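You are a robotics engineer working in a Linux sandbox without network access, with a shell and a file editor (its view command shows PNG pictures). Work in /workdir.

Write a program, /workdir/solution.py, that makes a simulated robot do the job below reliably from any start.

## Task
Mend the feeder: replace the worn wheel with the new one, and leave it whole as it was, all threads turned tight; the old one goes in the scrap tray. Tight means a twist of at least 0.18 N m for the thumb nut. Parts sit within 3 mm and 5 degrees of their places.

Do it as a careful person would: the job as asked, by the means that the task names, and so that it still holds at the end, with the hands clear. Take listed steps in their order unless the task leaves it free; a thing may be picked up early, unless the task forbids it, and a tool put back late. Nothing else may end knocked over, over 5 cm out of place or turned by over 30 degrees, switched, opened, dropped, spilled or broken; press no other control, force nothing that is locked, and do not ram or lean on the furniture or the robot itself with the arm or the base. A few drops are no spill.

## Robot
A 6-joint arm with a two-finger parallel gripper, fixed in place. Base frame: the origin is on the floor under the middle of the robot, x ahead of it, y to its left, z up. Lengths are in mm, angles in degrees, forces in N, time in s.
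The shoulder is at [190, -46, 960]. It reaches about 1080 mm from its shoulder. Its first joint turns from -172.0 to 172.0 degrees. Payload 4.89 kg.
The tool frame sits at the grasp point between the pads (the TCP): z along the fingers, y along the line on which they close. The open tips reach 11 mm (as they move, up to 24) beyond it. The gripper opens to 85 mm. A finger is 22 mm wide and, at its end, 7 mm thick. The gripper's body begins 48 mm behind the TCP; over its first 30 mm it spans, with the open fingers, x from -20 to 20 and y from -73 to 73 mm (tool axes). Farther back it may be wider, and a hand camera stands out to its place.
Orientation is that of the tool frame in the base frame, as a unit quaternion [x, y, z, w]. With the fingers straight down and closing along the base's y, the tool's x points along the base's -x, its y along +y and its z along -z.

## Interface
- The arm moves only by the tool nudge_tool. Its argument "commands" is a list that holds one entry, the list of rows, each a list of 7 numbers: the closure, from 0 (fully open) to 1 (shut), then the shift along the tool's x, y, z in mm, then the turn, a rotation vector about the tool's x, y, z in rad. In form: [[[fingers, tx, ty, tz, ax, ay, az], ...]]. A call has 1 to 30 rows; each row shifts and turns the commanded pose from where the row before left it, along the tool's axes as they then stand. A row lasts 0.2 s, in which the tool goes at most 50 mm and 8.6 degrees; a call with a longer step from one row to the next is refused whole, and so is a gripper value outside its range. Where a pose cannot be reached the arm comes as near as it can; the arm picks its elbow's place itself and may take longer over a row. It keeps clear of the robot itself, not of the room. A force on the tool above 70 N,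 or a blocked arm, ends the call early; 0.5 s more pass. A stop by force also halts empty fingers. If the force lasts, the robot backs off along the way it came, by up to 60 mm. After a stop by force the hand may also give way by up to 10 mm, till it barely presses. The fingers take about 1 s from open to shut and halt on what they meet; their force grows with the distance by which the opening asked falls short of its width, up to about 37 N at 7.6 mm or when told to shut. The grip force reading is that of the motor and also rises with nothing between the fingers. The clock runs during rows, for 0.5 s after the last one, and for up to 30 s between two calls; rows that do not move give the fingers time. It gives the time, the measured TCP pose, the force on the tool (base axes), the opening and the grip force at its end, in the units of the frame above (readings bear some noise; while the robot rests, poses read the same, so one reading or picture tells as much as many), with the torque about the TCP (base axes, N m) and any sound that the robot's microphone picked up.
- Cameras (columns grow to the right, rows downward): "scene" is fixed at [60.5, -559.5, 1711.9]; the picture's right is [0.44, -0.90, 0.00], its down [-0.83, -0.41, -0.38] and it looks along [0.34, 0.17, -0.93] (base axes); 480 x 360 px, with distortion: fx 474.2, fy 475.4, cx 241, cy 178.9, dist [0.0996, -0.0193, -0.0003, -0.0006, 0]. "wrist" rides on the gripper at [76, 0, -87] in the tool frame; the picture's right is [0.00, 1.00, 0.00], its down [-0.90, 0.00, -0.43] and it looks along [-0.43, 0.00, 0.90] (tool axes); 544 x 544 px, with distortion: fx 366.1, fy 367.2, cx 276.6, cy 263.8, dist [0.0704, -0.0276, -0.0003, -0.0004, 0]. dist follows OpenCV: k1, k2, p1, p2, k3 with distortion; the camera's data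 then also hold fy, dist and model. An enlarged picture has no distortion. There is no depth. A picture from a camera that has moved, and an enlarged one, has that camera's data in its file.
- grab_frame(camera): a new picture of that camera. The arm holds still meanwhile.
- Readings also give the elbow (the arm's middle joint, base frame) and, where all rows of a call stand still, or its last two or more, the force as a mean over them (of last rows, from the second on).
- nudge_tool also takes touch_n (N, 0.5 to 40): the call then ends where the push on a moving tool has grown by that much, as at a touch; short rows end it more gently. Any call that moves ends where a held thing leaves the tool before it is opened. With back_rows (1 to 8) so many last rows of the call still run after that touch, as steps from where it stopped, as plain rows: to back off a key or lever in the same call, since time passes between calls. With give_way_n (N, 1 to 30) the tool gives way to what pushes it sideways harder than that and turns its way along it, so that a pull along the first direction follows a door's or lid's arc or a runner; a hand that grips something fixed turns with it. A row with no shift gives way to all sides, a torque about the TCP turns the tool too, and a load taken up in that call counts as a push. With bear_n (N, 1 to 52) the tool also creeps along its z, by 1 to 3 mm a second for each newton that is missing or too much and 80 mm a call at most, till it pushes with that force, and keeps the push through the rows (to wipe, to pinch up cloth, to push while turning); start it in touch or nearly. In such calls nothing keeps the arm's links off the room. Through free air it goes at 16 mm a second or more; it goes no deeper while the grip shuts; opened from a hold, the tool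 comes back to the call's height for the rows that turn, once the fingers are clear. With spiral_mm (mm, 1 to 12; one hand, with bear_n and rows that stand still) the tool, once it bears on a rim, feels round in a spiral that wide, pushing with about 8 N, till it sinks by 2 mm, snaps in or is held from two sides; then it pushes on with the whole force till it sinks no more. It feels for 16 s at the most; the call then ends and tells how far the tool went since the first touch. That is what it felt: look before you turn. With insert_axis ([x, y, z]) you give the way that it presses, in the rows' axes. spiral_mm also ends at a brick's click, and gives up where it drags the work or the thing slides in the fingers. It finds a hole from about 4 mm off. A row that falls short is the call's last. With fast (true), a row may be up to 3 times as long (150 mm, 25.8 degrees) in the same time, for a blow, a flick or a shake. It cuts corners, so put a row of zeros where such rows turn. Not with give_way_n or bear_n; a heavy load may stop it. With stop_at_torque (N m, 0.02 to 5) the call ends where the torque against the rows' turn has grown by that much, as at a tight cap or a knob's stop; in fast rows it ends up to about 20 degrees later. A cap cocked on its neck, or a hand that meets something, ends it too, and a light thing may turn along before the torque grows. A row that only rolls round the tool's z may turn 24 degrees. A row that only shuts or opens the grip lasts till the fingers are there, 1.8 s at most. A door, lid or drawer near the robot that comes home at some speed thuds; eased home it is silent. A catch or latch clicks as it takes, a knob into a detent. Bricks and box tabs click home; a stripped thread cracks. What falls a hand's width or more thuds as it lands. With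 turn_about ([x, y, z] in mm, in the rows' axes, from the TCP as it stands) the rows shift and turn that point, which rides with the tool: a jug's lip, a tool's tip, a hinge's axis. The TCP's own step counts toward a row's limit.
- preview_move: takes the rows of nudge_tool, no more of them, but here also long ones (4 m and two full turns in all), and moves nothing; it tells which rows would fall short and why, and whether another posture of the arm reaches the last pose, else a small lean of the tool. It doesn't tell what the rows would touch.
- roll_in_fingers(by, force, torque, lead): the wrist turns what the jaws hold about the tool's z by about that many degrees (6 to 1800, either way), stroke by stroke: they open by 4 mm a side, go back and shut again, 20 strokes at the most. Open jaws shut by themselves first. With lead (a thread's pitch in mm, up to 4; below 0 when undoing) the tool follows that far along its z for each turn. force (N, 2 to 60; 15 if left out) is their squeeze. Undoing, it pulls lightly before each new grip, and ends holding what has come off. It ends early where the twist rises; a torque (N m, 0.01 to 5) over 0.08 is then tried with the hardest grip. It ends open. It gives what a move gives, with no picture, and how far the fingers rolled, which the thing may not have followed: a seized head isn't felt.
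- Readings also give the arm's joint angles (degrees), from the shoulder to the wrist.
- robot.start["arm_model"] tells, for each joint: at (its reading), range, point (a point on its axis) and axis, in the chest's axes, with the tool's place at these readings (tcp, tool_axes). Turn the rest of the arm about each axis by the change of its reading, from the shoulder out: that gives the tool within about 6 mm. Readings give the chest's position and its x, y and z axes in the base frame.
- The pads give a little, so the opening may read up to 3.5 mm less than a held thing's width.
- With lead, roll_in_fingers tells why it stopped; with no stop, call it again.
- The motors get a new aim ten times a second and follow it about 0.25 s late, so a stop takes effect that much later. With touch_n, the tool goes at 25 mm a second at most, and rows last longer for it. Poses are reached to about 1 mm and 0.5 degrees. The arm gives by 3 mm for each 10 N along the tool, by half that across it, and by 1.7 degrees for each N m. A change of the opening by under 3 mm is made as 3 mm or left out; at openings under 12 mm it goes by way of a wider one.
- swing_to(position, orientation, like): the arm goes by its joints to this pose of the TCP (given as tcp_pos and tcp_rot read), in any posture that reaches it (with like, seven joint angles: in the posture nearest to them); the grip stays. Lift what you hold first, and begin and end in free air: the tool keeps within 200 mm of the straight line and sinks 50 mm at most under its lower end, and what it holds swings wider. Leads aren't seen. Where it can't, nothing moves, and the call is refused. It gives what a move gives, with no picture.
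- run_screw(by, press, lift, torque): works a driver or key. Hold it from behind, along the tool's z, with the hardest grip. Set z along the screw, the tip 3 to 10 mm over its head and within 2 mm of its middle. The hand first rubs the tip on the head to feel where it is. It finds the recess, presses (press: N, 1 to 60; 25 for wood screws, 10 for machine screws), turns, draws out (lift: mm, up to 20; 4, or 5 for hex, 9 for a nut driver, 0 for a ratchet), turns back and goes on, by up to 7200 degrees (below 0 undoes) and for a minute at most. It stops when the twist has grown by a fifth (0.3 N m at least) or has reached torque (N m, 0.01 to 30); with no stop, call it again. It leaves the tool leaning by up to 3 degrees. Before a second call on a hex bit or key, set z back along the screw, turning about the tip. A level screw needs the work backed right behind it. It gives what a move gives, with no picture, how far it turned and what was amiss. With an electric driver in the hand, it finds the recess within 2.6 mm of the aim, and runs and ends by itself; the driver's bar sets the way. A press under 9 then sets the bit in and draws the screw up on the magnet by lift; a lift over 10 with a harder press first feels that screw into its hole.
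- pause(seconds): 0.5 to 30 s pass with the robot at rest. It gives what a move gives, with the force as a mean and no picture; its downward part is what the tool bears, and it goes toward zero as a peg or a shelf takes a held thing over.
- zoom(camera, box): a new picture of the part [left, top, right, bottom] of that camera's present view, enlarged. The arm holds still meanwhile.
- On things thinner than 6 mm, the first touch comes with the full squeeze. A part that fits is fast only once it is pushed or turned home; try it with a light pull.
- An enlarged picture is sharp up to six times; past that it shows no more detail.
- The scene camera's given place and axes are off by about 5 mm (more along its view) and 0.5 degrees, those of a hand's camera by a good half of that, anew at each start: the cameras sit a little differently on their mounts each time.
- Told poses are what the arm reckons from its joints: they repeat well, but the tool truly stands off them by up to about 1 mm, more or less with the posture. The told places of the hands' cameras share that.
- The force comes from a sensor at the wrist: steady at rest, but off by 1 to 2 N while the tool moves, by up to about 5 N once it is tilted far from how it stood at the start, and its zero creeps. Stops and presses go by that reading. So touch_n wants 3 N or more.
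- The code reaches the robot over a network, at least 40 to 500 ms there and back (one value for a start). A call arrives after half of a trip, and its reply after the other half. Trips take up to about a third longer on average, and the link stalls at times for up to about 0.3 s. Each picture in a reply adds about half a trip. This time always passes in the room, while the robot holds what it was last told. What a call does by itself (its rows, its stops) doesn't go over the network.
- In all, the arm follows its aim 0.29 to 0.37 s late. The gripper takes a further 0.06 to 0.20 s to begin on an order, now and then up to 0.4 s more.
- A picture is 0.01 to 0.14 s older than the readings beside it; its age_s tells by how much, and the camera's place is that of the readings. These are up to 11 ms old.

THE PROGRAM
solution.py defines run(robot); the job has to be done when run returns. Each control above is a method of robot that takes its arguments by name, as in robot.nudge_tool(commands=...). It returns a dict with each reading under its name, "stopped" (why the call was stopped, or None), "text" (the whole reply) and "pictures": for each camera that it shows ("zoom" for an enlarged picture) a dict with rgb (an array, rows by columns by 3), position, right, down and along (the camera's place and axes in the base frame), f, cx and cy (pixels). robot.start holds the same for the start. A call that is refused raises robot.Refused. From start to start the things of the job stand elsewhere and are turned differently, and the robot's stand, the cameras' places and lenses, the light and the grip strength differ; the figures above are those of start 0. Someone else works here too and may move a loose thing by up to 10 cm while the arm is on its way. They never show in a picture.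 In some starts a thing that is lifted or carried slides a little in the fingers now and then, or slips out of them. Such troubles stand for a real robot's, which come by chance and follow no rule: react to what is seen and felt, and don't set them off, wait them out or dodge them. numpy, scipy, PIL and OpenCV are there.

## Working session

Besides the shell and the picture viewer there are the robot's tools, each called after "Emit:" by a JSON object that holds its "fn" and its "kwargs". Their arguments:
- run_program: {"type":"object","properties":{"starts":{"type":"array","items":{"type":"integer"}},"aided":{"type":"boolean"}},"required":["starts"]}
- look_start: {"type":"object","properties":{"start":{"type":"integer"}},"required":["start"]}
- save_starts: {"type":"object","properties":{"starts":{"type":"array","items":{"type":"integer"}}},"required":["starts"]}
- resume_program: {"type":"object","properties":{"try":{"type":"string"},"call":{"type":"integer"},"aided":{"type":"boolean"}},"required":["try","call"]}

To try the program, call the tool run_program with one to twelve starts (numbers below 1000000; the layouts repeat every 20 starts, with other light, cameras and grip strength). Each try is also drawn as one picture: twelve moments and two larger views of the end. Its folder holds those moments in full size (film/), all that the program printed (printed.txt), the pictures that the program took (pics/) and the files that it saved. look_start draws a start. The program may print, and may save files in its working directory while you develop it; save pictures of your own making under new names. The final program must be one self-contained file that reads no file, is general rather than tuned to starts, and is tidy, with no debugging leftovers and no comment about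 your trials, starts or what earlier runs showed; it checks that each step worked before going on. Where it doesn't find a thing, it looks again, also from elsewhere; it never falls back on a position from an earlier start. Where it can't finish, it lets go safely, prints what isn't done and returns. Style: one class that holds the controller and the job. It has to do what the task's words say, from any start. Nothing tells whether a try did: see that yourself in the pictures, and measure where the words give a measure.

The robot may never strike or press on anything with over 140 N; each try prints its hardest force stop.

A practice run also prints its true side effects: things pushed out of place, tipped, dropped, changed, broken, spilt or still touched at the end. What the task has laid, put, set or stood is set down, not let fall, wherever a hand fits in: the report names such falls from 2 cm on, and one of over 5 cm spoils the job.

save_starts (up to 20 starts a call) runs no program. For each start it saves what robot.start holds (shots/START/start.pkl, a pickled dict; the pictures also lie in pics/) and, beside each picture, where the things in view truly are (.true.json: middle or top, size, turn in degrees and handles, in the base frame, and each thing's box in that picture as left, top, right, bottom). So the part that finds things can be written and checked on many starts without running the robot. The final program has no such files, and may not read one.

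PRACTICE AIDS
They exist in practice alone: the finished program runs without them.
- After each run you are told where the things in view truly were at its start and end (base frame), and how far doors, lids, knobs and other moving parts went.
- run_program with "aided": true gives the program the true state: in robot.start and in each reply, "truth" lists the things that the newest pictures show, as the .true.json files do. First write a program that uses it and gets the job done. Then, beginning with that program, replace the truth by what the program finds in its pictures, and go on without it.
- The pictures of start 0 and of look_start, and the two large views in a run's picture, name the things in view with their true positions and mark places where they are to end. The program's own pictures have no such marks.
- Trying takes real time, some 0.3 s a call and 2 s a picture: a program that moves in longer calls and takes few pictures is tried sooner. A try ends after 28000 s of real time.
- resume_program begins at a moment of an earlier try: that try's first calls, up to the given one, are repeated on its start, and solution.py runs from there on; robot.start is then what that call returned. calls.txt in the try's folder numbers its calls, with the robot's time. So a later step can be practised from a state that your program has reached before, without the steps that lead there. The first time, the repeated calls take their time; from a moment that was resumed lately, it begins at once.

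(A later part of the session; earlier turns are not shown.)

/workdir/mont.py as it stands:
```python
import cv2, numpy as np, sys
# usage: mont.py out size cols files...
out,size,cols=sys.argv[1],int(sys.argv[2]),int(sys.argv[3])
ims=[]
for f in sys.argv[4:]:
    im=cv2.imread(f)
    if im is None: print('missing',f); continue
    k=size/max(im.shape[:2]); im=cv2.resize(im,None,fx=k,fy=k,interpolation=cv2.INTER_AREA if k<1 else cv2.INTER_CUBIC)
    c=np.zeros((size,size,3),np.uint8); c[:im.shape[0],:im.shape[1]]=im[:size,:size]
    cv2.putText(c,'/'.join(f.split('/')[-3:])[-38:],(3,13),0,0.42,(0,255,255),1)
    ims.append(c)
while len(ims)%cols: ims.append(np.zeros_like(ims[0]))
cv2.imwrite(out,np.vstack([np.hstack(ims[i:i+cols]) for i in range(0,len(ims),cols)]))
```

Emit:
{"fn": "run_program", "kwargs": {"starts": [400,401,402,403,404,405,406,407,408,409], "aided": false}}

```text
start 400: the program ran to its end; ended at 864 s after 548 calls; force stops 0; side effects: none; picture: runs/030_start400/film.png
truly, at the start (base frame, mm): new wheel middle [350.0, -444.0, 748.0], turned -169.0 degrees; feeder cover middle [455.0, -530.0, 835.0], turned -90.0 degrees; thumb nut middle [455.0, -488.0, 846.0], turned -90.0 degrees; thumb nut middle [455.0, -572.0, 846.0], turned -90.0 degrees; worn wheel middle [455.0, -530.0, 809.0], turned -90.0 degrees; scrap tray top [431.0, -285.0, 744.0], turned -124.0 degrees; scrap tray middle [431.0, -285.0, 752.0], turned -124.0 degrees; feeder leaflet middle [641.0, -425.0, 873.0], turned -93.0 degrees; yellow plug middle [333.0, -73.0, 747.0], turned -180.0 degrees
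truly, at the end (base frame, mm): new wheel middle [455.0, -530.0, 809.0], turned 169.0 degrees; feeder cover middle [455.0, -530.0, 835.0], turned -90.0 degrees; thumb nut middle [455.0, -488.0, 846.0], turned -176.0 degrees; thumb nut middle [455.0, -572.0, 846.0], turned -109.0 degrees; worn wheel middle [430.0, -285.0, 752.0], turned -97.0 degrees; scrap tray top [431.0, -285.0, 744.0], turned -124.0 degrees; feeder leaflet middle [641.0, -425.0, 873.0], turned -93.0 degrees; scrap tray middle [431.0, -285.0, 752.0], turned -124.0 degrees
Trying again: the new wheel slipped out of the fingers.
The left thumb nut is drawn up with 0.29 N m.
The right thumb nut is drawn up with 0.28 N m.
The feeder is mended.

start 401: the program ran to its end; ended at 972 s after 536 calls; force stops 0; side effects: none; picture: runs/030_start401/film.png
truly, at the start (base frame, mm): new wheel middle [633.0, 299.0, 748.0], turned -77.0 degrees; feeder cover middle [580.0, 355.0, 835.0], turned 0.0 degrees; thumb nut middle [538.0, 355.0, 846.0], turned 0.0 degrees; thumb nut middle [622.0, 355.0, 846.0], turned 0.0 degrees; worn wheel middle [580.0, 355.0, 809.0], turned 0.0 degrees; scrap tray top [498.0, 220.0, 744.0], turned -11.0 degrees; scrap tray middle [498.0, 220.0, 752.0], turned -11.0 degrees; feeder leaflet middle [501.0, 656.0, 873.0], turned -10.0 degrees
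truly, at the end (base frame, mm): new wheel middle [580.0, 355.0, 809.0], turned -65.0 degrees; feeder cover middle [580.0, 355.0, 835.0], turned 0.0 degrees; thumb nut middle [538.0, 355.0, 846.0], turned -59.0 degrees; thumb nut middle [622.0, 355.0, 846.0], turned -60.0 degrees; worn wheel middle [497.0, 220.0, 752.0], turned 11.0 degrees; scrap tray top [498.0, 220.0, 744.0], turned -11.0 degrees; scrap tray middle [498.0, 220.0, 752.0], turned -11.0 degrees; feeder leaflet middle [501.0, 656.0, 873.0], turned -10.0 degrees
The left thumb nut is drawn up with 0.31 N m.
The right thumb nut is drawn up with 0.28 N m.
The feeder is mended.

start 402: the program ran to its end; ended at 966 s after 538 calls; force stops 0; side effects: none; picture: runs/030_start402/film.png
truly, at the start (base frame, mm): new wheel middle [529.0, -624.0, 748.0], turned 140.0 degrees; spacer bush middle [405.0, -580.0, 824.0], turned -90.0 degrees; feeder cover middle [405.0, -580.0, 835.0], turned -90.0 degrees; thumb nut middle [405.0, -538.0, 846.0], turned -90.0 degrees; thumb nut middle [405.0, -622.0, 846.0], turned -90.0 degrees; worn wheel middle [405.0, -580.0, 809.0], turned -90.0 degrees; scrap tray top [407.0, -372.0, 744.0], turned -120.0 degrees
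truly, at the end (base frame, mm): feeder cover middle [405.0, -580.0, 835.0], turned -90.0 degrees; thumb nut middle [405.0, -538.0, 846.0], turned 82.0 degrees; thumb nut middle [405.0, -622.0, 846.0], turned -174.0 degrees; worn wheel middle [407.0, -372.0, 752.0], turned -107.0 degrees; scrap tray middle [407.0, -372.0, 752.0], turned -120.0 degrees; feeder leaflet middle [669.0, -499.0, 873.0], turned -88.0 degrees
Trying again: the cover slipped out of the fingers.
The left thumb nut is drawn up with 0.43 N m.
The right thumb nut is drawn up with 0.38 N m.
The feeder is mended.

start 403: the program ran to its end; ended at 979 s after 527 calls; force stops 0; side effects: none; picture: runs/030_start403/film.png
truly, at the start (base frame, mm): new wheel middle [796.0, 322.0, 748.0], turned -155.0 degrees; feeder cover middle [630.0, 355.0, 835.0], turned 0.0 degrees; thumb nut middle [588.0, 355.0, 846.0], turned 0.0 degrees; thumb nut middle [672.0, 355.0, 846.0], turned 0.0 degrees; scrap tray top [454.0, 322.0, 744.0], turned -80.0 degrees; scrap tray middle [454.0, 322.0, 752.0], turned -80.0 degrees
truly, at the end (base frame, mm): feeder cover middle [630.0, 355.0, 835.0], turned 0.0 degrees; thumb nut middle [588.0, 355.0, 846.0], turned 123.0 degrees; thumb nut middle [672.0, 355.0, 846.0], turned -90.0 degrees; worn wheel middle [454.0, 322.0, 752.0], turned -21.0 degrees; scrap tray top [454.0, 322.0, 744.0], turned -80.0 degrees; scrap tray middle [454.0, 322.0, 752.0], turned -80.0 degrees; feeder leaflet middle [653.0, 668.0, 873.0], turned 13.0 degrees
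The left thumb nut is drawn up with 0.28 N m.
The right thumb nut is drawn up with 0.29 N m.
The feeder is mended.

start 404: the program ran to its end; ended at 983 s after 633 calls; force stops 0; side effects: none; picture: runs/030_start404/film.png
truly, at the start (base frame, mm): new wheel middle [593.0, 436.0, 748.0], turned -38.0 degrees; spacer bush middle [630.0, 355.0, 824.0], turned 0.0 degrees; feeder cover middle [630.0, 355.0, 835.0], turned 0.0 degrees; thumb nut middle [588.0, 355.0, 846.0], turned 0.0 degrees; thumb nut middle [672.0, 355.0, 846.0], turned 0.0 degrees; worn wheel middle [630.0, 355.0, 809.0], turned 0.0 degrees; scrap tray top [460.0, 310.0, 744.0], turned 134.0 degrees; scrap tray middle [460.0, 310.0, 752.0], turned 134.0 degrees
truly, at the end (base frame, mm): new wheel middle [630.0, 355.0, 809.0], turned 113.0 degrees; spacer bush middle [630.0, 355.0, 824.0], turned -71.0 degrees; feeder cover middle [630.0, 355.0, 835.0], turned 0.0 degrees; thumb nut middle [588.0, 355.0, 846.0], turned 16.0 degrees; thumb nut middle [672.0, 355.0, 846.0], turned 44.0 degrees; worn wheel middle [460.0, 309.0, 752.0], turned -22.0 degrees; scrap tray top [460.0, 310.0, 744.0], turned 134.0 degrees; scrap tray middle [460.0, 310.0, 752.0], turned 134.0 degrees; feeder leaflet middle [665.0, 641.0, 873.0], turned 18.0 degrees
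Trying again: the nuts were not seen from enough sides.
Trying again: the nuts were not seen from enough sides.
Trying again: the right thumb nut slipped out of the fingers.
Trying again: the fingers did not close on the cover.
Trying again: the left thumb nut slipped out of the fingers.
The left thumb nut is drawn up with 0.27 N m.
The right thumb nut is drawn up with 0.29 N m.
The feeder is mended.

start 405: the program ran to its end; ended at 1242 s after 676 calls; force stops 0; side effects: none; picture: runs/030_start405/film.png
truly, at the start (base frame, mm): new wheel middle [427.0, -743.0, 748.0], turned -112.0 degrees; feeder cover middle [455.0, -630.0, 835.0], turned -90.0 degrees; thumb nut middle [455.0, -588.0, 846.0], turned -90.0 degrees; thumb nut middle [455.0, -672.0, 846.0], turned -90.0 degrees; worn wheel middle [455.0, -630.0, 809.0], turned -90.0 degrees; scrap tray top [485.0, -473.0, 744.0], turned 33.0 degrees; scrap tray middle [485.0, -473.0, 752.0], turned 33.0 degrees; yellow plug middle [333.0, -173.0, 747.0], turned -180.0 degrees; feeder leaflet middle [715.0, -554.0, 873.0], turned -92.0 degrees; blue plug middle [395.0, -104.0, 746.0], turned -180.0 degrees
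truly, at the end (base frame, mm): new wheel middle [455.0, -630.0, 809.0], turned -139.0 degrees; feeder cover middle [456.0, -630.0, 835.0], turned -90.0 degrees; thumb nut middle [455.0, -588.0, 846.0], turned 32.0 degrees; thumb nut middle [455.0, -672.0, 846.0], turned -179.0 degrees; worn wheel middle [485.0, -474.0, 752.0], turned -108.0 degrees; scrap tray top [485.0, -473.0, 744.0], turned 33.0 degrees; scrap tray middle [485.0, -473.0, 752.0], turned 33.0 degrees; feeder leaflet middle [719.0, -553.0, 873.0], turned -92.0 degrees
Trying again: the left thumb nut slipped out of the fingers.
Trying again: the spacer bush needed a better grip.
The left thumb nut is drawn up with 0.28 N m.
The right thumb nut is drawn up with 0.32 N m.
The feeder is mended.

start 406: the program ran to its end; ended at 895 s after 522 calls; force stops 0; side effects: none; picture: runs/030_start406/film.png
truly, at the start (base frame, mm): new wheel middle [567.0, 270.0, 748.0], turned -124.0 degrees; feeder cover middle [630.0, 355.0, 835.0], turned 0.0 degrees; thumb nut middle [588.0, 355.0, 846.0], turned 0.0 degrees; thumb nut middle [672.0, 355.0, 846.0], turned 0.0 degrees; worn wheel middle [630.0, 355.0, 809.0], turned 0.0 degrees; scrap tray top [392.0, 399.0, 744.0], turned 13.0 degrees; scrap tray middle [392.0, 399.0, 752.0], turned 13.0 degrees
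truly, at the end (base frame, mm): new wheel middle [630.0, 355.0, 809.0], turned -128.0 degrees; feeder cover middle [631.0, 355.0, 835.0], turned 0.0 degrees; thumb nut middle [588.0, 355.0, 846.0], turned 177.0 degrees; thumb nut middle [672.0, 355.0, 846.0], turned -4.0 degrees; worn wheel middle [392.0, 399.0, 752.0], turned -10.0 degrees; scrap tray top [392.0, 399.0, 744.0], turned 13.0 degrees; scrap tray middle [392.0, 399.0, 752.0], turned 13.0 degrees; feeder leaflet middle [671.0, 658.0, 873.0], turned 14.0 degrees
The left thumb nut is drawn up with 0.29 N m.
The right thumb nut is drawn up with 0.34 N m.
The feeder is mended.

start 407: the program ran to its end; ended at 1083 s after 596 calls; force stops 0; side effects: none; picture: runs/030_start407/film.png
truly, at the start (base frame, mm): new wheel middle [542.0, -765.0, 748.0], turned -54.0 degrees; spacer bush middle [455.0, -730.0, 824.0], turned -90.0 degrees; feeder cover middle [455.0, -730.0, 835.0], turned -90.0 degrees; thumb nut middle [455.0, -688.0, 846.0], turned -90.0 degrees; thumb nut middle [455.0, -772.0, 846.0], turned -90.0 degrees; worn wheel middle [455.0, -730.0, 809.0], turned -90.0 degrees; scrap tray top [412.0, -539.0, 744.0], turned -108.0 degrees; scrap tray middle [412.0, -539.0, 752.0], turned -108.0 degrees
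truly, at the end (base frame, mm): feeder cover middle [455.0, -730.0, 835.0], turned -90.0 degrees; thumb nut middle [455.0, -688.0, 846.0], turned -151.0 degrees; thumb nut middle [455.0, -772.0, 846.0], turned -16.0 degrees; worn wheel middle [412.0, -540.0, 752.0], turned -72.0 degrees; scrap tray top [412.0, -539.0, 744.0], turned -108.0 degrees; scrap tray middle [412.0, -539.0, 752.0], turned -108.0 degrees; feeder leaflet middle [744.0, -776.0, 873.0], turned -79.0 degrees
Trying again: the new wheel needed a better grip.
Trying again: the cover slipped out of the fingers.
The left thumb nut is drawn up with 0.31 N m.
The right thumb nut is drawn up with 0.29 N m.
The feeder is mended.

start 408: the program ran to its end; ended at 925 s after 557 calls; force stops 0; side effects: none; picture: runs/030_start408/film.png
truly, at the start (base frame, mm): new wheel middle [504.0, -861.0, 748.0], turned 145.0 degrees; feeder cover middle [405.0, -680.0, 835.0], turned -90.0 degrees; thumb nut middle [405.0, -638.0, 846.0], turned -90.0 degrees; thumb nut middle [405.0, -722.0, 846.0], turned -90.0 degrees; scrap tray top [484.0, -584.0, 744.0], turned 104.0 degrees; yellow plug middle [283.0, -223.0, 747.0], turned -180.0 degrees; blue plug middle [345.0, -154.0, 746.0], turned -180.0 degrees
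truly, at the end (base frame, mm): feeder cover middle [406.0, -680.0, 835.0], turned -90.0 degrees; thumb nut middle [405.0, -638.0, 846.0], turned -153.0 degrees; thumb nut middle [405.0, -722.0, 846.0], turned -158.0 degrees; worn wheel middle [483.0, -585.0, 752.0], turned -24.0 degrees; scrap tray top [484.0, -584.0, 744.0], turned 104.0 degrees; scrap tray middle [484.0, -584.0, 752.0], turned 104.0 degrees
Trying again: the new wheel needed a better grip.
The left thumb nut is drawn up with 0.29 N m.
The right thumb nut is drawn up with 0.32 N m.
The feeder is mended.

start 409: the program ran to its end; ended at 990 s after 632 calls; force stops 0; side effects: none; picture: runs/030_start409/film.png
truly, at the start (base frame, mm): new wheel middle [366.0, -525.0, 748.0], turned -84.0 degrees; feeder cover middle [405.0, -680.0, 835.0], turned -90.0 degrees; thumb nut middle [405.0, -638.0, 846.0], turned -90.0 degrees; thumb nut middle [405.0, -722.0, 846.0], turned -90.0 degrees; worn wheel middle [405.0, -680.0, 809.0], turned -90.0 degrees; scrap tray top [459.0, -459.0, 744.0], turned -68.0 degrees; scrap tray middle [459.0, -459.0, 752.0], turned -68.0 degrees; yellow plug middle [283.0, -223.0, 747.0], turned 180.0 degrees
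truly, at the end (base frame, mm): feeder cover middle [406.0, -681.0, 835.0], turned -90.0 degrees; thumb nut middle [405.0, -638.0, 846.0], turned -94.0 degrees; thumb nut middle [405.0, -722.0, 846.0], turned 134.0 degrees; worn wheel middle [460.0, -459.0, 752.0], turned -108.0 degrees; scrap tray top [459.0, -459.0, 744.0], turned -68.0 degrees; scrap tray middle [459.0, -459.0, 752.0], turned -68.0 degrees
Trying again: the cover slipped out of the fingers.
Trying again: the spacer bush slipped out of the fingers.
The left thumb nut is drawn up with 0.28 N m.
Trying again: the right thumb nut slipped out of the fingers.
Trying again: the right thumb nut needed a better grip.
The right thumb nut is drawn up with 0.30 N m.
The feeder is mended.
```

```bash
cd /workdir && cat chk.py && python3 chk.py 030 && cat src/30_feeder.py
```

```text
# chk.py RUN : for each try, the last close-ups of the shaft (wheel, bush) and the last overview
import sys,glob,json,cv2,numpy as np
ims=[]
for r in sorted(glob.glob(f'runs/{sys.argv[1]}_start*')):
    zs=[]
    for f in sorted(glob.glob(r+'/pics/*_zoom.json'),key=lambda f:int(f.split('/')[-1].split('_')[0])):
        d=json.load(open(f)); p=np.array(d['position']); n=cv2.imread(f[:-4]+'png').shape[0]
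        ray=np.array(d['along'])+np.array(d['right'])*(n/2-d['cx'])/d['f']+np.array(d['down'])*(n/2-d['cy'])/d['f']
        zs.append((f[:-4]+'png',p,ray,n/2/d['f']))
    at=lambda z,h:z[1]+z[2]*(h-z[1][2])/z[2][2]
    size=lambda z,h:z[3]*np.linalg.norm(at(z,h)-z[1])
    cover=[z for z in zs if abs(size(z,839)-84.4)<6 and z[1][2]>960][-1]; c=at(cover,839)[:2]
    row=[]
    for h,s in ((817,22.8),(830,18.6)):
        z=[z for z in zs if np.linalg.norm(at(z,h)[:2]-c)<5 and abs(size(z,h)-s)<1.6]
        row.append(cv2.resize(cv2.imread(z[-1][0]),(190,190),interpolation=cv2.INTER_AREA) if z else np.zeros((190,190,3),np.uint8))
    w=sorted(glob.glob(r+'/pics/*_wrist.png'),key=lambda f:int(f.split('/')[-1].split('_')[0]))[-1]
    row.append(cv2.resize(cv2.imread(w)[:340,100:440],(190,190),interpolation=cv2.INTER_AREA))
    im=np.hstack(row); cv2.putText(im,r[14:],(3,15),0,.55,(0,255,255),2); ims.append(im)
while len(ims)%3: ims.append(0*ims[0])
cv2.imwrite('m.png',np.vstack([np.hstack(ims[i:i+3]) for i in range(0,len(ims),3)]))
    # ------------------------------------------------------------------ finding the feeder

    def patches(self, view, mask, height):
        """The patches of a mask, taken to lie at a height, each with the rectangle around it."""
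        labels, _ = ndimage.label(mask & (view.clear > 0))
        found = []
        for index, box in enumerate(ndimage.find_objects(labels), 1):
            pixels = np.argwhere(labels[box] == index)[:, ::-1] + [box[1].start, box[0].start]
            if len(pixels) >= 25:
                flat = self.meet(view, pixels.astype(float), height * UP)[:, :2]
                middle, size, yaw = cv2.minAreaRect(flat.astype(np.float32))
                found.append(Record(centre=np.r_[middle, height], yaw=yaw + (90.0 if size[1] > size[0] else 0.0),
                                    length=max(size), width=min(size), pixels=pixels))
        return found

    def blue_plates(self, view, height):
        """Blue patches of about the cover's size."""
        return [patch for patch in self.patches(view, self.colour_mask(view.rgb, "blue"), height)
                if 50.0 < patch.length < 190.0 and 5.0 < patch.width < 100.0]

    def feeder_guesses(self, view):
        """Places in a view that look like the feeder, the likeliest first. Its drawings on the
        leaflet look much the same, but they are smaller and have bright paper all round."""
        orange = self.colour_mask(view.rgb, "orange")
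        guesses = []
        for plate in self.blue_plates(view, self.bench + COVER.seat + COVER.height):
            middle = plate.pixels.mean(0)
            size = COVER.length * view.focal[0] / np.linalg.norm(plate.centre - view.place)
            rows, columns = np.indices(orange.shape)
            distance = np.hypot(columns - middle[0], rows - middle[1]) / size
            if orange[distance < 0.7].mean() > 0.01 and 420.0 < np.linalg.norm(plate.centre[:2]) < 1150.0:
                around = view.rgb[(distance > 0.8) & (distance < 1.3)].mean(1)
                paper = np.percentile(around, 35) / np.percentile(view.rgb.mean(2), 97)
                guesses.append((paper + abs(np.log(plate.length / COVER.length)), plate))
        return [plate for _, plate in sorted(guesses, key=lambda guess: guess[0])]

    def overlook(self, point, height=SURVEY_HEIGHT, turn=0.0):
        """A picture of a point's surroundings, from above it or from as near as the arm gets. The camera
        stands on the robot's side of the point, or turned round it by so much."""
        bearing = self.bearing(point)
        for yaw, back in [(bearing + turn, 0)] + [(bearing, back) for back in range(0, 700, 25)]:
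            place = np.r_[point[:2], self.bench + height] - back * self.heading(yaw)
            lean = min(np.degrees(np.arctan2(0.6 * back, height + 90.0)), 30.0)
            place[2] += max(0.0, 15.0 - self.headroom(place, yaw, lean, margin=10))
            place[2] = min(place[2], self.bench + SURVEY_HEIGHT)
            if self.posture(place, yaw, lean) is not None:
                self.travel(place, yaw, lean)
                break
        view = self.look()
        if self.map:
            self.chart(view)
        return view

    def stud(self, side, height=0.0):
        """A point on the axis of the stud on one side (-1 or 1), or of the shaft (0)."""
        return np.r_[self.feeder.centre[:2], self.bench + height] + side * STUD_OFFSET * self.heading(self.feeder.yaw)

    def find_nuts(self, view, centre, yaw, radius):
        """The rims of both nuts' bores on a feeder near a place, or None."""
        cell = max(0.4, 0.8 * np.linalg.norm(centre - view.place) / view.focal[0])
        plan = self.plan_view(view, centre, radius + 75.0, cell)
        score = self.match(plan, [(self.outline(NUT), 0.0)])[0]
        near = np.linalg.norm(plan.points - centre, axis=2) <= radius
        best = (-1.0,)
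        for turn in np.arange(-12.0, 12.1, 1.0):
            for scale in (0.96, 0.98, 1.0, 1.02, 1.04):
                arm = scale * STUD_OFFSET * self.heading(yaw + turn)
                cells = np.round(arm[1::-1] / cell).astype(int)
                both = np.minimum(np.roll(score, cells, (0, 1)), np.roll(score, -cells, (0, 1))) * near
                if both.max() > best[0]:
                    best = (both.max(), plan.points[np.unravel_index(np.argmax(both), both.shape)], arm)
        faces = [self.fit_face(view, best[1] + side * best[2], self.outline(NUT), 0.0) for side in (-1.0, 1.0)]
        if best[0] < 0.25 or min(face.share for face in faces) < 0.45:
            return None
        starts = [self.meet(view, self.project(view, face.centre), centre) for face in faces]
        return [self.fit_face(view, start, self.outline(NUT, bore_only=True), 0.0) for start in starts]

    def try_feeder(self, guess):
        """Looks whether a guess is the feeder; if so, notes where it stands."""
        view = self.overlook(guess.centre)
        top = self.bench + NUT.seat + NUT.height
        for plate in self.feeder_guesses(view):
            if abs(plate.length - COVER.length) < 18.0:
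                fits = self.find_nuts(view, np.r_[plate.centre[:2], top], plate.yaw, 25.0)
                if fits:
                    across = fits[1].centre - fits[0].centre
                    self.feeder = Record(centre=np.r_[(fits[0].centre + fits[1].centre)[:2] / 2.0, top],
                                         yaw=np.degrees(np.arctan2(across[1], across[0])))
                    if (self.feeder.yaw - self.bearing(plate.centre)) % 360.0 < 180.0:
                        self.feeder.yaw += 180.0
                    self.feeder.facing = self.unwound(plate.centre, self.feeder.yaw + 90.0)
                    return True
        return False

    def locate_feeder(self):
        self.open_to(FULL_OPENING)
        self.move_to_height(max(self.hand_place()[2], self.bench + SURVEY_HEIGHT))
        for _ in range(2):
            if any(self.try_feeder(guess) for guess in self.feeder_guesses(self.look("scene"))[:6]):
                return
        start = self.bearing(self.hand_place())
        for bearing in sorted(range(-120, 121, 30), key=lambda angle: abs(angle - start)):
            view = self.overlook(680.0 * self.heading(bearing))
            if any(self.try_feeder(guess) for guess in self.feeder_guesses(view)[:2]):
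                return
        raise RuntimeError("the feeder was not found")

    def measure_feeder(self):
        """Finds the studs and the hand camera's true seat from several views of the nuts. Such
        views leave the height open, so a finger tip feels for that."""
        sights = []
        for turn, above in ((0.0, 170.0), (0.0, 55.0), (-90.0, 60.0), (-140.0, 110.0), (90.0, 60.0), (140.0, 110.0)):
            place, yaw = self.feeder.centre + above * UP, self.feeder.facing + turn
            if self.posture(place, yaw) is not None:
                self.travel(place, yaw)
                bores = self.find_nuts(self.look(), self.feeder.centre, self.feeder.yaw, 22.0)
                sights += [(turn, side, bore) for side, bore in zip((-1.0, 1.0), bores or []) if bore.share > 0.6]
        if len({turn for turn, _, _ in sights}) < 3:
            raise InterruptedError("the nuts were not seen from enough sides")
        self.adjust(sights, height_slack=30.0)
        self.open_to(0.0)
        self.travel(self.stud(1.0, NUT.seat + NUT.height + TIP_REACH + 16.0), self.feeder.facing)
        if self.move_to_height(self.hand_place()[2] - 32.0, step=1.5, touch_n=3.0):
            raise InterruptedError("the nut was not felt where it was seen")
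        self.rest(3)
        self.feeder.centre[2] = self.hand_place()[2] - TIP_REACH
        self.adjust(sights, height_slack=0.01)
        self.move_to_height(self.bench + CLEAR_HEIGHT)

    def adjust(self, sights, height_slack):
        """Fits the feeder's pose and the camera's seat to the rims of the nuts' bores as they were seen."""
        centre, yaw = self.feeder.centre.copy(), self.feeder.yaw
        slack = np.r_[[5.0] * 3, [0.007] * 3, 30.0, 30.0, height_slack, 10.0]

        def misses(changes):
            self.mount_error = changes[:6]
            offsets = []
            for _, side, bore in sights:
                nut = centre + changes[6:9] + side * STUD_OFFSET * self.heading(yaw + changes[9])
                outside = self.edge_misses(bore.view, bore.pixels, bore.outline, nut, bore.turn)
                shift_and_size = np.c_[bore.outline.normals, np.ones(len(outside))]
                offsets.append(np.linalg.lstsq(shift_and_size[bore.found], outside[bore.found], rcond=None)[0])
            return np.array(offsets)[:, :2].ravel()

        changes = least_squares(lambda trial: np.r_[misses(trial) / 0.2, trial / slack],
                                np.r_[self.mount_error, np.zeros(4)], x_scale=slack, loss="soft_l1").x
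        if np.percentile(np.abs(misses(changes)), 75) > 0.5:
            raise InterruptedError("the views of the feeder do not agree")
        self.feeder.centre, self.feeder.yaw = centre + changes[6:9], yaw + changes[9]
        self.feeder.facing += changes[9]
        self.bench = self.feeder.centre[2] - NUT.seat - NUT.height
```

View /workdir/m.png

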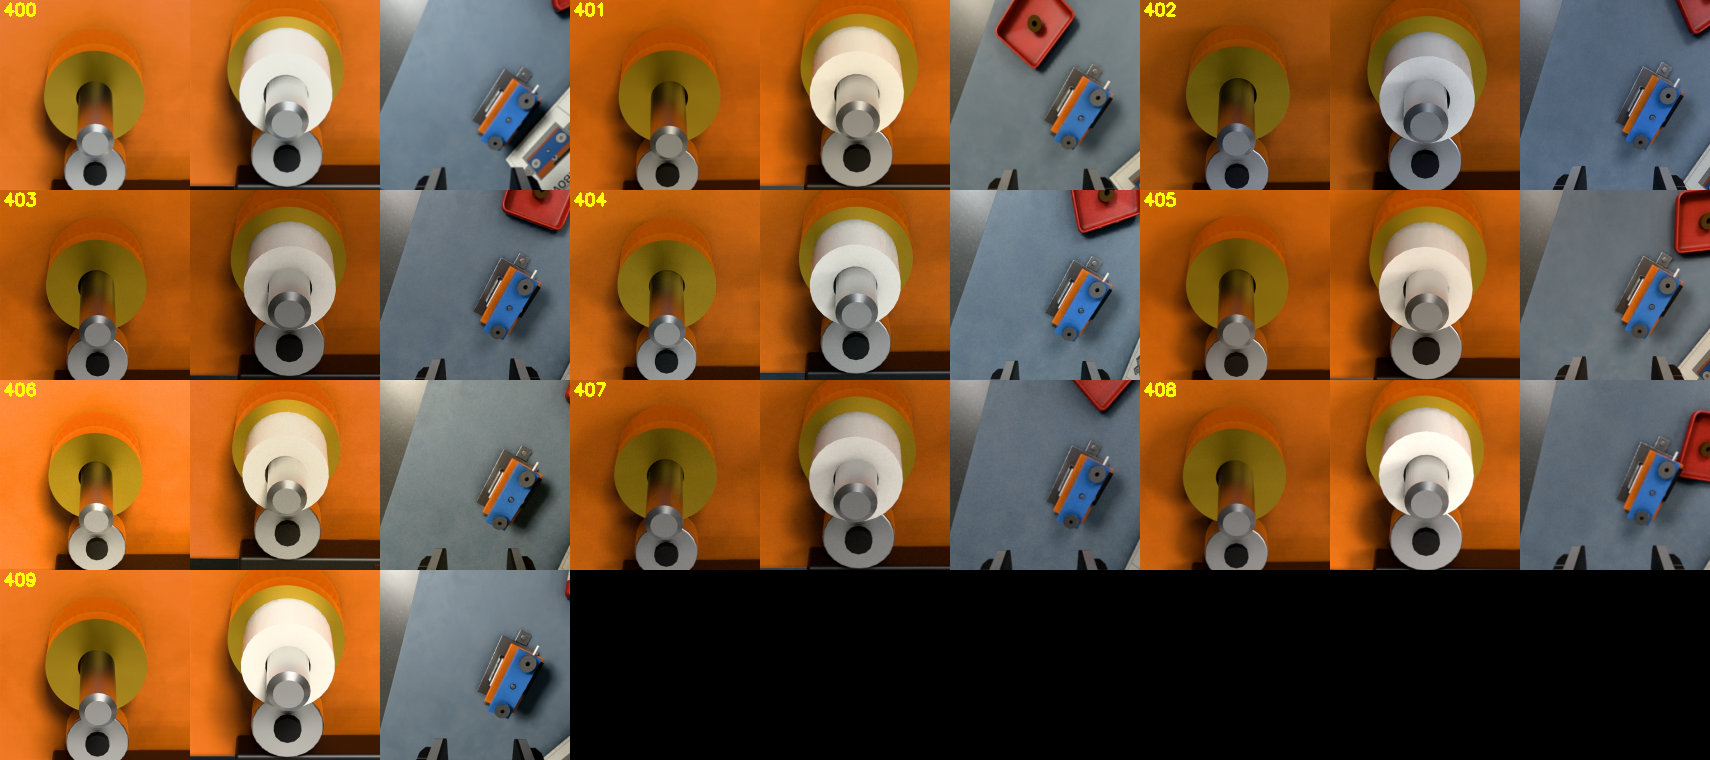

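```bash
cd /workdir && ls runs/030_start404 && head -70 runs/030_start404/calls.txt | cut -c1-170; ls runs/030_start404/pics | head -50 | tr '\n' ' '
```

```text
calls.txt
film
film.png
pics
printed.txt
solution.py
1 0.9 s nudge_tool
2 1.7 s nudge_tool
3 2.6 s nudge_tool
4 2.6 s grab_frame
5 4.4 s nudge_tool
6 5.2 s nudge_tool
7 5.3 s grab_frame
8 9.4 s nudge_tool
9 10.3 s nudge_tool
10 10.3 s grab_frame
11 14.2 s nudge_tool
12 15.1 s nudge_tool
13 15.1 s grab_frame
14 16.4 s nudge_tool
15 17.3 s nudge_tool
16 18.1 s nudge_tool
17 19.6 s nudge_tool
18 20.4 s nudge_tool
19 20.5 s grab_frame
20 22.9 s nudge_tool
21 23.8 s nudge_tool
22 23.8 s grab_frame
23 25.3 s nudge_tool
24 26.2 s nudge_tool
25 27.1 s nudge_tool
26 27.9 s nudge_tool
27 28.8 s nudge_tool
28 28.8 s grab_frame
29 29.7 s nudge_tool
30 30.6 s nudge_tool
31 30.6 s grab_frame
32 33.6 s nudge_tool
33 34.4 s nudge_tool
34 34.5 s grab_frame
35 35.6 s nudge_tool
36 37.3 s nudge_tool
37 38.2 s nudge_tool
38 38.2 s grab_frame
39 41.8 s nudge_tool
40 42.7 s nudge_tool
41 42.8 s grab_frame
42 45.4 s nudge_tool
43 46.2 s nudge_tool
44 46.3 s grab_frame
45 53.3 s nudge_tool
46 54.5 s nudge_tool
47 55.4 s nudge_tool
48 55.5 s grab_frame
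49 58.2 s nudge_tool
50 61.5 s nudge_tool
51 62.7 s nudge_tool
52 65.8 s nudge_tool
53 67.1 s nudge_tool
54 68.5 s nudge_tool
55 70.4 s nudge_tool
56 72.9 s nudge_tool
57 73.7 s nudge_tool
58 73.8 s grab_frame
59 75.8 s nudge_tool
60 76.6 s nudge_tool
61 76.7 s grab_frame
62 78.9 s nudge_tool
63 79.7 s nudge_tool
64 79.8 s grab_frame
65 82.2 s nudge_tool
66 83.1 s nudge_tool
67 83.2 s grab_frame
68 85.5 s nudge_tool
69 86.3 s nudge_tool
70 86.4 s grab_frame
000_scene.json 000_scene.png 000_wrist.json 000_wrist.png 004_scene.json 004_scene.png 007_wrist.json 007_wrist.png 011_wrist.json 011_wrist.png 015_wrist.json 015_wrist.png 022_scene.json 022_scene.png 025_wrist.json 025_wrist.png 032_scene.json 032_scene.png 035_wrist.json 035_wrist.png 039_wrist.json 039_wrist.png 043_wrist.json 043_wrist.png 047_wrist.json 047_wrist.png 050_wrist.json 050_wrist.png 055_wrist.json 055_wrist.png 068_wrist.json 068_wrist.png 071_wrist.json 071_wrist.png 075_wrist.json 075_wrist.png 078_wrist.json 078_wrist.png 082_wrist.json 082_wrist.png 085_wrist.json 085_wrist.png 089_wrist.json 089_wrist.png 091_zoom.json 091_zoom.png 142_zoom.json 142_zoom.png 144_wrist.json 144_wrist.png 
```

```bash
cd /workdir && cat src/20_vision.py
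```

```text
    # ------------------------------------------------------------------ pictures

    def as_view(self, picture, on_hand=True):
        """A picture with its camera's data. The hand camera's pose is reckoned from the tool's, so
        that what it shows lies in the frame in which the arm is moved."""
        told = self.robot.start["pictures"]["wrist"] if on_hand else picture
        left, _, right = np.linalg.svd(np.array([told["right"], told["down"], told["along"]], float).T)
        view = Record(rgb=np.asarray(picture["rgb"], np.float32), place=np.array(told["position"], float),
                      axes=left @ right, focal=np.array([picture["f"], picture.get("fy", picture["f"])]),
                      middle=np.array([picture["cx"], picture["cy"]]),
                      dist=np.array(picture.get("dist", np.zeros(5)), float), on_hand=on_hand,
                      tcp=self.hand_place(), tool=self.hand_turn(), clear=np.ones(picture["rgb"].shape[:2], np.uint8))
        if on_hand:
            moved = view.tool @ Rotation.from_quat(self.robot.start["tcp_rot"]).as_matrix().T
            view.place = view.tcp + moved @ (view.place - self.robot.start["tcp_pos"])
            view.axes = moved @ view.axes
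        return view

    def look(self, camera="wrist"):
        self.rest(1)
        view = self.as_view(self.robot.grab_frame(camera=camera)["pictures"][camera], camera == "wrist")
        if view.on_hand:
            view.clear -= self.silhouette(view, [view.tcp + solid @ view.tool.T for solid in self.hand_solids()])
        return view

    def look_closely(self, point, radius):
        """An enlarged picture of a point's surroundings."""
        self.rest(1)
        view = self.as_view(self.robot.start["pictures"]["wrist"])
        half = radius * view.focal[0] / np.linalg.norm(point - view.place)
        middle = np.clip(self.project(view, point), half, np.array(view.rgb.shape[1::-1]) - half)
        box = [int(edge) for edge in np.r_[middle - half, middle + half]]
        return self.as_view(self.robot.zoom(camera="wrist", box=box)["pictures"]["zoom"])

    def camera(self, view):
        """Where a view's camera truly is, and its axes."""
        if not view.on_hand:
            return view.place, view.axes
        skew = Rotation.from_rotvec(view.tool @ self.mount_error[3:]).as_matrix()
        return view.place + view.tool @ self.mount_error[:3], skew @ view.axes

    @staticmethod
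    def distort(view, rays):
        k1, k2, p1, p2, k3 = view.dist
        x, y = rays[..., 0], rays[..., 1]
        r2 = np.minimum(x * x + y * y, 1.5)
        radial = 1.0 + r2 * (k1 + r2 * (k2 + r2 * k3))
        return np.stack([x * radial + 2 * p1 * x * y + p2 * (r2 + 2 * x * x),
                         y * radial + 2 * p2 * x * y + p1 * (r2 + 2 * y * y)], -1)

    def project(self, view, points):
        place, axes = self.camera(view)
        local = (points - place) @ axes
        rays = np.clip(local[..., :2] / np.maximum(local[..., 2:], 1e-3), -5.0, 5.0)
        return self.distort(view, rays) * view.focal + view.middle

    def meet(self, view, pixels, origin, normal=UP):
        """The points where the rays through pixels meet a plane."""
        place, axes = self.camera(view)
        seen = (pixels - view.middle) / view.focal
        rays = seen
        for _ in range(6):
            rays = rays + seen - self.distort(view, rays)
        rays = np.concatenate([rays, np.ones_like(rays[..., :1])], -1) @ axes.T
        return place + rays * (((origin - place) @ normal) / (rays @ normal))[..., None]

    @staticmethod
    def sample(image, pixels):
        pixels = pixels.astype(np.float32)
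        return cv2.remap(image, pixels[..., 0], pixels[..., 1], cv2.INTER_LINEAR, borderMode=cv2.BORDER_REPLICATE)

    def silhouette(self, view, solids):
        """The pixels of a view that convex solids, each given by its corners, cover."""
        covered = np.zeros_like(view.clear)
        for solid in solids:
            cv2.fillConvexPoly(covered, cv2.convexHull(np.round(self.project(view, solid)).astype(np.int32)), 1)
        return covered

    @staticmethod
    def box(xs, ys, zs):
        return np.array([(x, y, z) for x in xs for y in ys for z in zs], float)

    @staticmethod
    def disc(width):
        return cv2.getStructuringElement(cv2.MORPH_ELLIPSE, (int(width) | 1,) * 2)

    def hand_solids(self):
        """What the hand camera sees of the hand and its load, with a margin, in the tool frame."""
        inner, tip = self.now["opening"] / 2.0 - 2.0, self.tip_reach(self.now["opening"]) + 3.0
        solids = [np.array([(x, side * y, z) for x in (-14.0, 14.0) for y, z in corners])
                  for side in (-1.0, 1.0)
                  for corners in ([(inner, tip), (inner + 16, tip), (inner + 30, tip - 42), (inner, tip - 42)],
                                  [(inner, tip - 34), (inner + 30, tip - 30), (80, -38), (80, -70), (12, -70)])]
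        solids.append(self.box((-22.0, 22.0), (-45.0, 45.0), (-48.0, -70.0)))
        if self.held:
            sides = [np.array([-1.0, 1.0]) * (size / 2.0 + 5.0) for size in (self.held.length, self.held.width)]
            solids.append(self.hold.offset + self.box(*sides, (-5.0, self.held.height + 6.0)))
        return solids

    @staticmethod
    def tip_reach(opening):
        """How far the finger tips reach beyond the TCP."""
        return np.interp(opening, [0.0, 20.0, 40.0, 60.0, 85.0], [TIP_REACH, 23.8, 22.3, 19.0, 11.0])

    @staticmethod
    def in_picture(view, pixels):
        return np.all((pixels > 2.0) & (pixels < np.array(view.clear.shape[::-1]) - 3.0), -1)

    def plan_view(self, view, middle, half, cell):
        """A view redrawn from straight above on the level plane through middle."""
        steps = np.arange(-round(half / cell), round(half / cell) + 1) * cell
        points = middle + np.stack([*np.meshgrid(steps, steps), np.zeros((len(steps), len(steps)))], -1)
        pixels = self.project(view, points)
        seen = (self.sample(view.clear, pixels) > 0) & self.in_picture(view, pixels)
        return Record(rgb=self.sample(view.rgb, pixels), seen=seen, points=points, cell=cell)

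    @staticmethod
    def tints(rgb):
        """The logarithms of red and of blue over green, which shade leaves much as they are."""
        light = np.log(rgb + 4.0)
        return light[..., 0] - light[..., 1], light[..., 2] - light[..., 1]

    def colour_mask(self, rgb, colour):
        """The pixels that are blue, orange or red. Shade makes the bench bluer, and glare the cover paler."""
        red, blue = self.tints(cv2.GaussianBlur(rgb, (0, 0), 0.7))
        if colour == "blue":
            usual = self.bench_tints or (np.median(red), np.median(blue))
            red, blue = red - usual[0], blue - usual[1]
            bluer = np.maximum(33.0 / (rgb[..., 2] + 1.0), 0.15 if self.bench_tints else 0.4)
            return (blue - red > bluer) & (blue > np.minimum(0.6 * bluer, 0.15)) & (rgb[..., 2] > 30)
        if colour == "orange":
            return (red > 0.4) & (red < 1.1) & (blue < -0.7) & (rgb[..., 0] > 50)
        return (red > 0.7) & (red + blue > 0.3) & (rgb[..., 0] > 35)

    # ------------------------------------------------------------------ outlines

    @staticmethod
    def outline(part, bore_only=False):
        """The edges of a part's top face: points in its plane, their outward normals, the group of
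        edges that each belongs to (0 for the rims of holes) and how ill-defined the edge is there."""
        def circle(along, width, outward):
            angles = np.linspace(0.0, 2.0 * np.pi, int(width * 4), endpoint=False)
            normals = np.c_[np.cos(angles), np.sin(angles)]
            return np.c_[normals * width / 2.0 + [along, 0.0], normals * outward]

        holes, edges = [circle(0.0, part.bore, -1.0)], []
        if part is COVER:
            half_length, half_width = (np.array([part.length, part.width]) - part.rounding) / 2.0
            for side in (-1.0, 1.0):
                holes.append(circle(side * STUD_OFFSET, part.stud_bore, -1.0))
                edges.append([(x * half_length, side * half_width, 0.0, side) for x in np.linspace(-0.95, 0.95, 50)])
                edges.append([(side * half_length, y * half_width, side, 0.0) for y in np.linspace(-0.85, 0.85, 24)])
        elif not bore_only:
            edges.append(circle(0.0, part.face, 1.0))
        both = np.vstack(holes + edges)
        outer = np.arange(len(both)) >= len(np.vstack(holes))
        return Record(points=both[:, :2], normals=both[:, 2:], group=outer.astype(int), rounding=part.rounding * outer)

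    @staticmethod
    def drawn(curves, eye, rounding):
        """The outline that curves, each given as points and whether they are in sight, have from an
        eye; drawn in the level plane through the origin."""
        points, normals, groups = [], [], []
        for group, (curve, in_sight) in enumerate(curves):
            flat = ((curve * eye[2] - curve[:, 2:] * eye) / (eye[2] - curve[:, 2:]))[:, :2]
            along = np.gradient(flat, axis=0)
            points.append(flat[in_sight])
            normals.append((along[:, ::-1] * [1.0, -1.0] / np.linalg.norm(along, axis=1, keepdims=True))[in_sight])
            groups.append(np.full(len(points[-1]), group))
        group = np.concatenate(groups)
        return Record(points=np.vstack(points), normals=np.vstack(normals), group=group,
                      rounding=np.full(len(group), rounding))

    @staticmethod
    def ring(width, spacing):
        angles = np.arange(0.0, 2.0 * np.pi, 2.0 * spacing / width)
        return width / 2.0 * np.c_[np.cos(angles), np.sin(angles)]

    def inverted_outline(self, view, nut, top):
        """The edges of a nut that stands on its head: the bore, the collar and the head's rim."""
        rims = [np.insert(self.ring(width, 0.8), 2, z, 1)
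                for width, z in ((nut.bore, 0.0), (COLLAR_WIDTH, 0.0), (nut.face, -nut.collar))]
        return self.drawn([(rim, slice(None)) for rim in rims], view.place - top, nut.rounding)

    def lying_outline(self, view, part, centre, yaw, pitch=0.0, knurled=False):
        """The edges in sight of a ring that lies on its side, its foot pointing along yaw and raised by
        pitch. The centre is that of the part without its collar."""
        tipped = Rotation.from_euler("y", -pitch, degrees=True).as_matrix()
        eye = (view.place - centre) @ self.spin(yaw) @ tipped
        half = (part.height - part.collar) / 2.0
        drums = [(-half, half, part.width)] + [(half, half + part.collar, COLLAR_WIDTH)] * bool(part.collar)
        curves = [np.insert(self.ring(part.bore, 1.2), 0, x, 1) for x in (-half, half + part.collar)]
        for first, last, width in drums:
            curves += [np.insert(self.ring(width, 1.2), 0, x, 1) for x in (first, last) if x != half or first < 0.0]
            ridges = np.arange(-45.0, 46.0, 15.0) if knurled and first < 0.0 else []
            for angle in np.arctan2(eye[2], eye[1]) + np.radians([-90.0, *ridges, 90.0]):
                side = width / 2.0 * np.array([np.cos(angle), np.sin(angle)])
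                curves.append(np.linspace(np.r_[first + 0.8, side], np.r_[last - 0.8, side], int(last - first) + 2))

        def in_sight(curve):
            rays = curve[:, None] + np.arange(0.5, 26.0, 0.5)[:, None] * eye / np.linalg.norm(eye)
            return ~np.any([(rays[..., 0] > first) & (rays[..., 0] < last)
                            & (np.hypot(rays[..., 1], rays[..., 2]) < width / 2.0 - 0.01)
                            for first, last, width in drums], (0, 2))

        outline = self.drawn([(curve @ tipped.T, in_sight(curve)) for curve in curves], tipped @ eye,
                             0.1 + 1.5 * part.rounding)
        outline.pitch = pitch
        return outline

    def match(self, plan, outlines):
        """For each outline, given with its yaw, and each cell of a plan view: how well the edges around
        the cell run along that outline (-1 to 1)."""
        light = cv2.GaussianBlur(np.sqrt(plan.rgb + 4.0), (0, 0), 0.9)
        dy, dx = np.gradient(light, axis=(0, 1))
        weight = (plan.seen / ((dx * dx + dy * dy).sum(2) + 0.01)).astype(np.float32)
        fields = [weight * field.sum(2) for field in (dx * dx - dy * dy, 2.0 * dx * dy)]
        scores = np.zeros((len(outlines), *weight.shape), np.float32)
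        for score, (outline, yaw) in zip(scores, outlines):
            turn = self.spin(yaw)[:2, :2]
            columns, rows = np.round(turn @ outline.points.T / plan.cell).astype(int)
            reach = max(np.abs(columns).max(), np.abs(rows).max())
            x, y = turn @ outline.normals.T
            for field, wanted in zip(fields, (x * x - y * y, 2.0 * x * y)):
                kernel = np.zeros((2 * reach + 1, 2 * reach + 1), np.float32)
                np.add.at(kernel, (rows + reach, columns + reach), wanted / len(wanted))
                score += cv2.filter2D(field, -1, kernel, borderType=cv2.BORDER_CONSTANT)
        return scores

    def likely_places(self, view, outlines, near, radius, least_score=0.25):
        """The places, within radius of a point and at its height, whose edges run most like one of
        the outlines; the best first."""
        size = np.linalg.norm(outlines[0][0].points, axis=1).max()
        cell = max(0.3, radius / 400.0, 0.8 * np.linalg.norm(near - view.place) / view.focal[0])
        plan = self.plan_view(view, near, radius + size + 2.0, cell)
        scores = self.match(plan, outlines)
        score = scores.max(0) * (np.linalg.norm(plan.points - near, axis=2) <= radius)
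        best_around = ndimage.maximum_filter(score, int(min(size, 12.0) / cell))
        peaks = np.argwhere((score == best_around) & (score > least_score))
        return [(plan.points[row, column], *outlines[np.argmax(scores[:, row, column])])
                for row, column in sorted(peaks, key=lambda peak: -score[tuple(peak)])]

    def edge_pixels(self, view, outline, centre, turn, reach):
        """The pixel of the sharpest colour step within reach of each point of an outline, and
        whether there is a clear step at all."""
        steps = np.linspace(-1.6 * reach, 1.6 * reach, 49)
        pixel_size = np.linalg.norm(centre - view.place) / view.focal[0]

        def pixels_at(shifts):
            flat = outline.points[:, None] + shifts[..., None] * outline.normals[:, None]
            return self.project(view, centre + flat @ turn[:, :2].T)

        blur = max(0.6 * pixel_size, 0.08) / (steps[1] - steps[0])
        profile = self.sample(cv2.GaussianBlur(view.rgb, (0, 0), 0.7), pixels_at(steps[None, :]))
        slope = np.linalg.norm(ndimage.gaussian_filter1d(profile, blur, 1, order=1, mode="nearest"), axis=2) * blur
        best = np.argmax(slope * (np.abs(steps) <= reach) * (1.0 - 0.4 * (steps / reach) ** 2), 1)
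        each = np.arange(len(best))
        for _ in range(3):
            best = np.clip(best - 1 + np.argmax([slope[each, best + k] for k in (-1, 0, 1)], 0), 2, len(steps) - 3)
        before, peak, after = (slope[each, best + k] for k in (-1, 0, 1))
        fraction = 0.5 * (after - before) / np.maximum(2.0 * peak - before - after, 1e-6)
        found = pixels_at((steps[best] + np.clip(fraction, -0.5, 0.5) * (steps[1] - steps[0]))[:, None])[:, 0]
        return found, self.in_picture(view, found) & (peak > 0.8) & (peak >= np.maximum(before, after))

    def edge_misses(self, view, pixels, outline, centre, turn):
        """How far the edges found at pixels lie outside an outline."""
        flat = (self.meet(view, pixels, centre, turn[:, 2]) - centre) @ turn[:, :2]
        return ((flat - outline.points) * outline.normals).sum(1)

    def fit_outline(self, view, outline, pose, slack):
        """Fits an outline to a view. pose gives its centre and axes for a set of changes, which are
        expected to be about as large as slack. The fit's share tells how much of the outline was
        found, and its least share how much of the worst group of edges."""
        changes, slack = np.zeros(len(slack)), np.array(slack)
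        pixel_size = np.linalg.norm(pose(changes)[0] - view.place) / view.focal[0]
        for reach in (2.0, 1.2, 0.7, 0.6):
            pixels, clear = self.edge_pixels(view, outline, *pose(changes),
                                             max(reach + outline.rounding.max(), 2.0 * pixel_size))
            blur = np.hypot(max(0.25 * pixel_size, 0.12 * reach), outline.rounding)

            def misses(trial):
                return self.edge_misses(view, pixels, outline, *pose(trial)) * clear / blur

            changes = least_squares(lambda trial: np.r_[misses(trial), trial / slack], changes,
                                    loss="cauchy", x_scale=slack, max_nfev=15).x
        found = clear & (np.abs(misses(changes)) < 2.5)
        centre, turn = pose(changes)
        return Record(centre=centre, turn=turn, yaw=np.degrees(np.arctan2(turn[1, 0], turn[0, 0])), changes=changes,
                      view=view, outline=outline, pixels=pixels, found=found, share=found.mean(),
                      least_share=min(found[outline.group == group].mean() for group in np.unique(outline.group)))

    def fit_face(self, view, start, outline, yaw, tilt=(0.0, 0.0), depth_slack=4.0, tilt_slack=0.01):
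        """Fits the outline of a face that is tilted about so much; its height follows from its size in
        the picture."""
        ray = start - self.camera(view)[0]

        def pose(changes):
            turn = Rotation.from_euler("xyz", np.r_[tilt, yaw] + changes[3:], degrees=True).as_matrix()
            return start + np.r_[changes[:2], 0.0] + changes[2] * ray / ray[2], turn

        return self.fit_outline(view, outline, pose, [3.0, 3.0, depth_slack, tilt_slack, tilt_slack, 4.0])

    def fit_silhouette(self, view, plate, tilt):
        """Turns and shifts a block of the cover's size, from a first tilt, till it just covers a patch.
        Gives the middle of its top face, its tilt and yaw, and the mean miss."""
        block = self.box(*[(-size / 2.0, size / 2.0) for size in (COVER.length, COVER.width)], (-COVER.height, 0.0))
        scale = np.linalg.norm(plate.centre - view.place) / view.focal[0]
        mask = np.zeros_like(view.clear)
        mask[tuple(plate.pixels.T[::-1])] = 1
        border = max(cv2.findContours(mask, cv2.RETR_EXTERNAL, cv2.CHAIN_APPROX_NONE)[0], key=len)[:, 0]
        border = border[::len(border) // 100 + 1]

        def misses(pose):
            corners = self.project(view, pose[:3] + Rotation.from_euler("xyz", pose[3:], degrees=True).apply(block))
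            corners = corners[cv2.convexHull(corners.astype(np.float32), returnPoints=False)[:, 0]]
            normals = (np.roll(corners, -1, 0) - corners)[:, ::-1] * [1.0, -1.0]
            outside = ((border[:, None] - corners) * normals).sum(2) / (np.linalg.norm(normals, axis=1) + 1e-6)
            return outside.max(1) * scale

        first = np.r_[plate.centre, tilt, plate.yaw]
        changes = np.array([60.0, 60.0, 120.0, 45.0, 45.0, 30.0])
        fit = least_squares(lambda pose: np.r_[misses(pose), 2.0 * (pose - first) / changes], first,
                            bounds=(first - changes, first + changes), loss="soft_l1", f_scale=0.4, max_nfev=40)
        return Record(centre=fit.x[:3], tilt=fit.x[3:5], yaw=fit.x[5], miss=np.abs(misses(fit.x)).mean())
```

```bash
cd /workdir && P=runs/030_start404/pics; python3 mont.py m.png 420 4 $P/004_scene.png $P/007_wrist.png $P/011_wrist.png $P/015_wrist.png $P/025_wrist.png $P/035_wrist.png $P/039_wrist.png $P/043_wrist.png; cat $P/007_wrist.json
```

```text
{"position": [560.4, 297.5, 1167.2], "right": [-0.5114, 0.8594, -0.0014], "down": [0.7763, 0.4626, 0.4282], "along": [0.3687, 0.2179, -0.9037], "f": 366.1, "cx": 276.6, "cy": 263.8, "fy": 367.2, "dist": [0.0704, -0.0276, -0.0003, -0.0004, 0], "model": "radial", "age_s": 0.044}
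```

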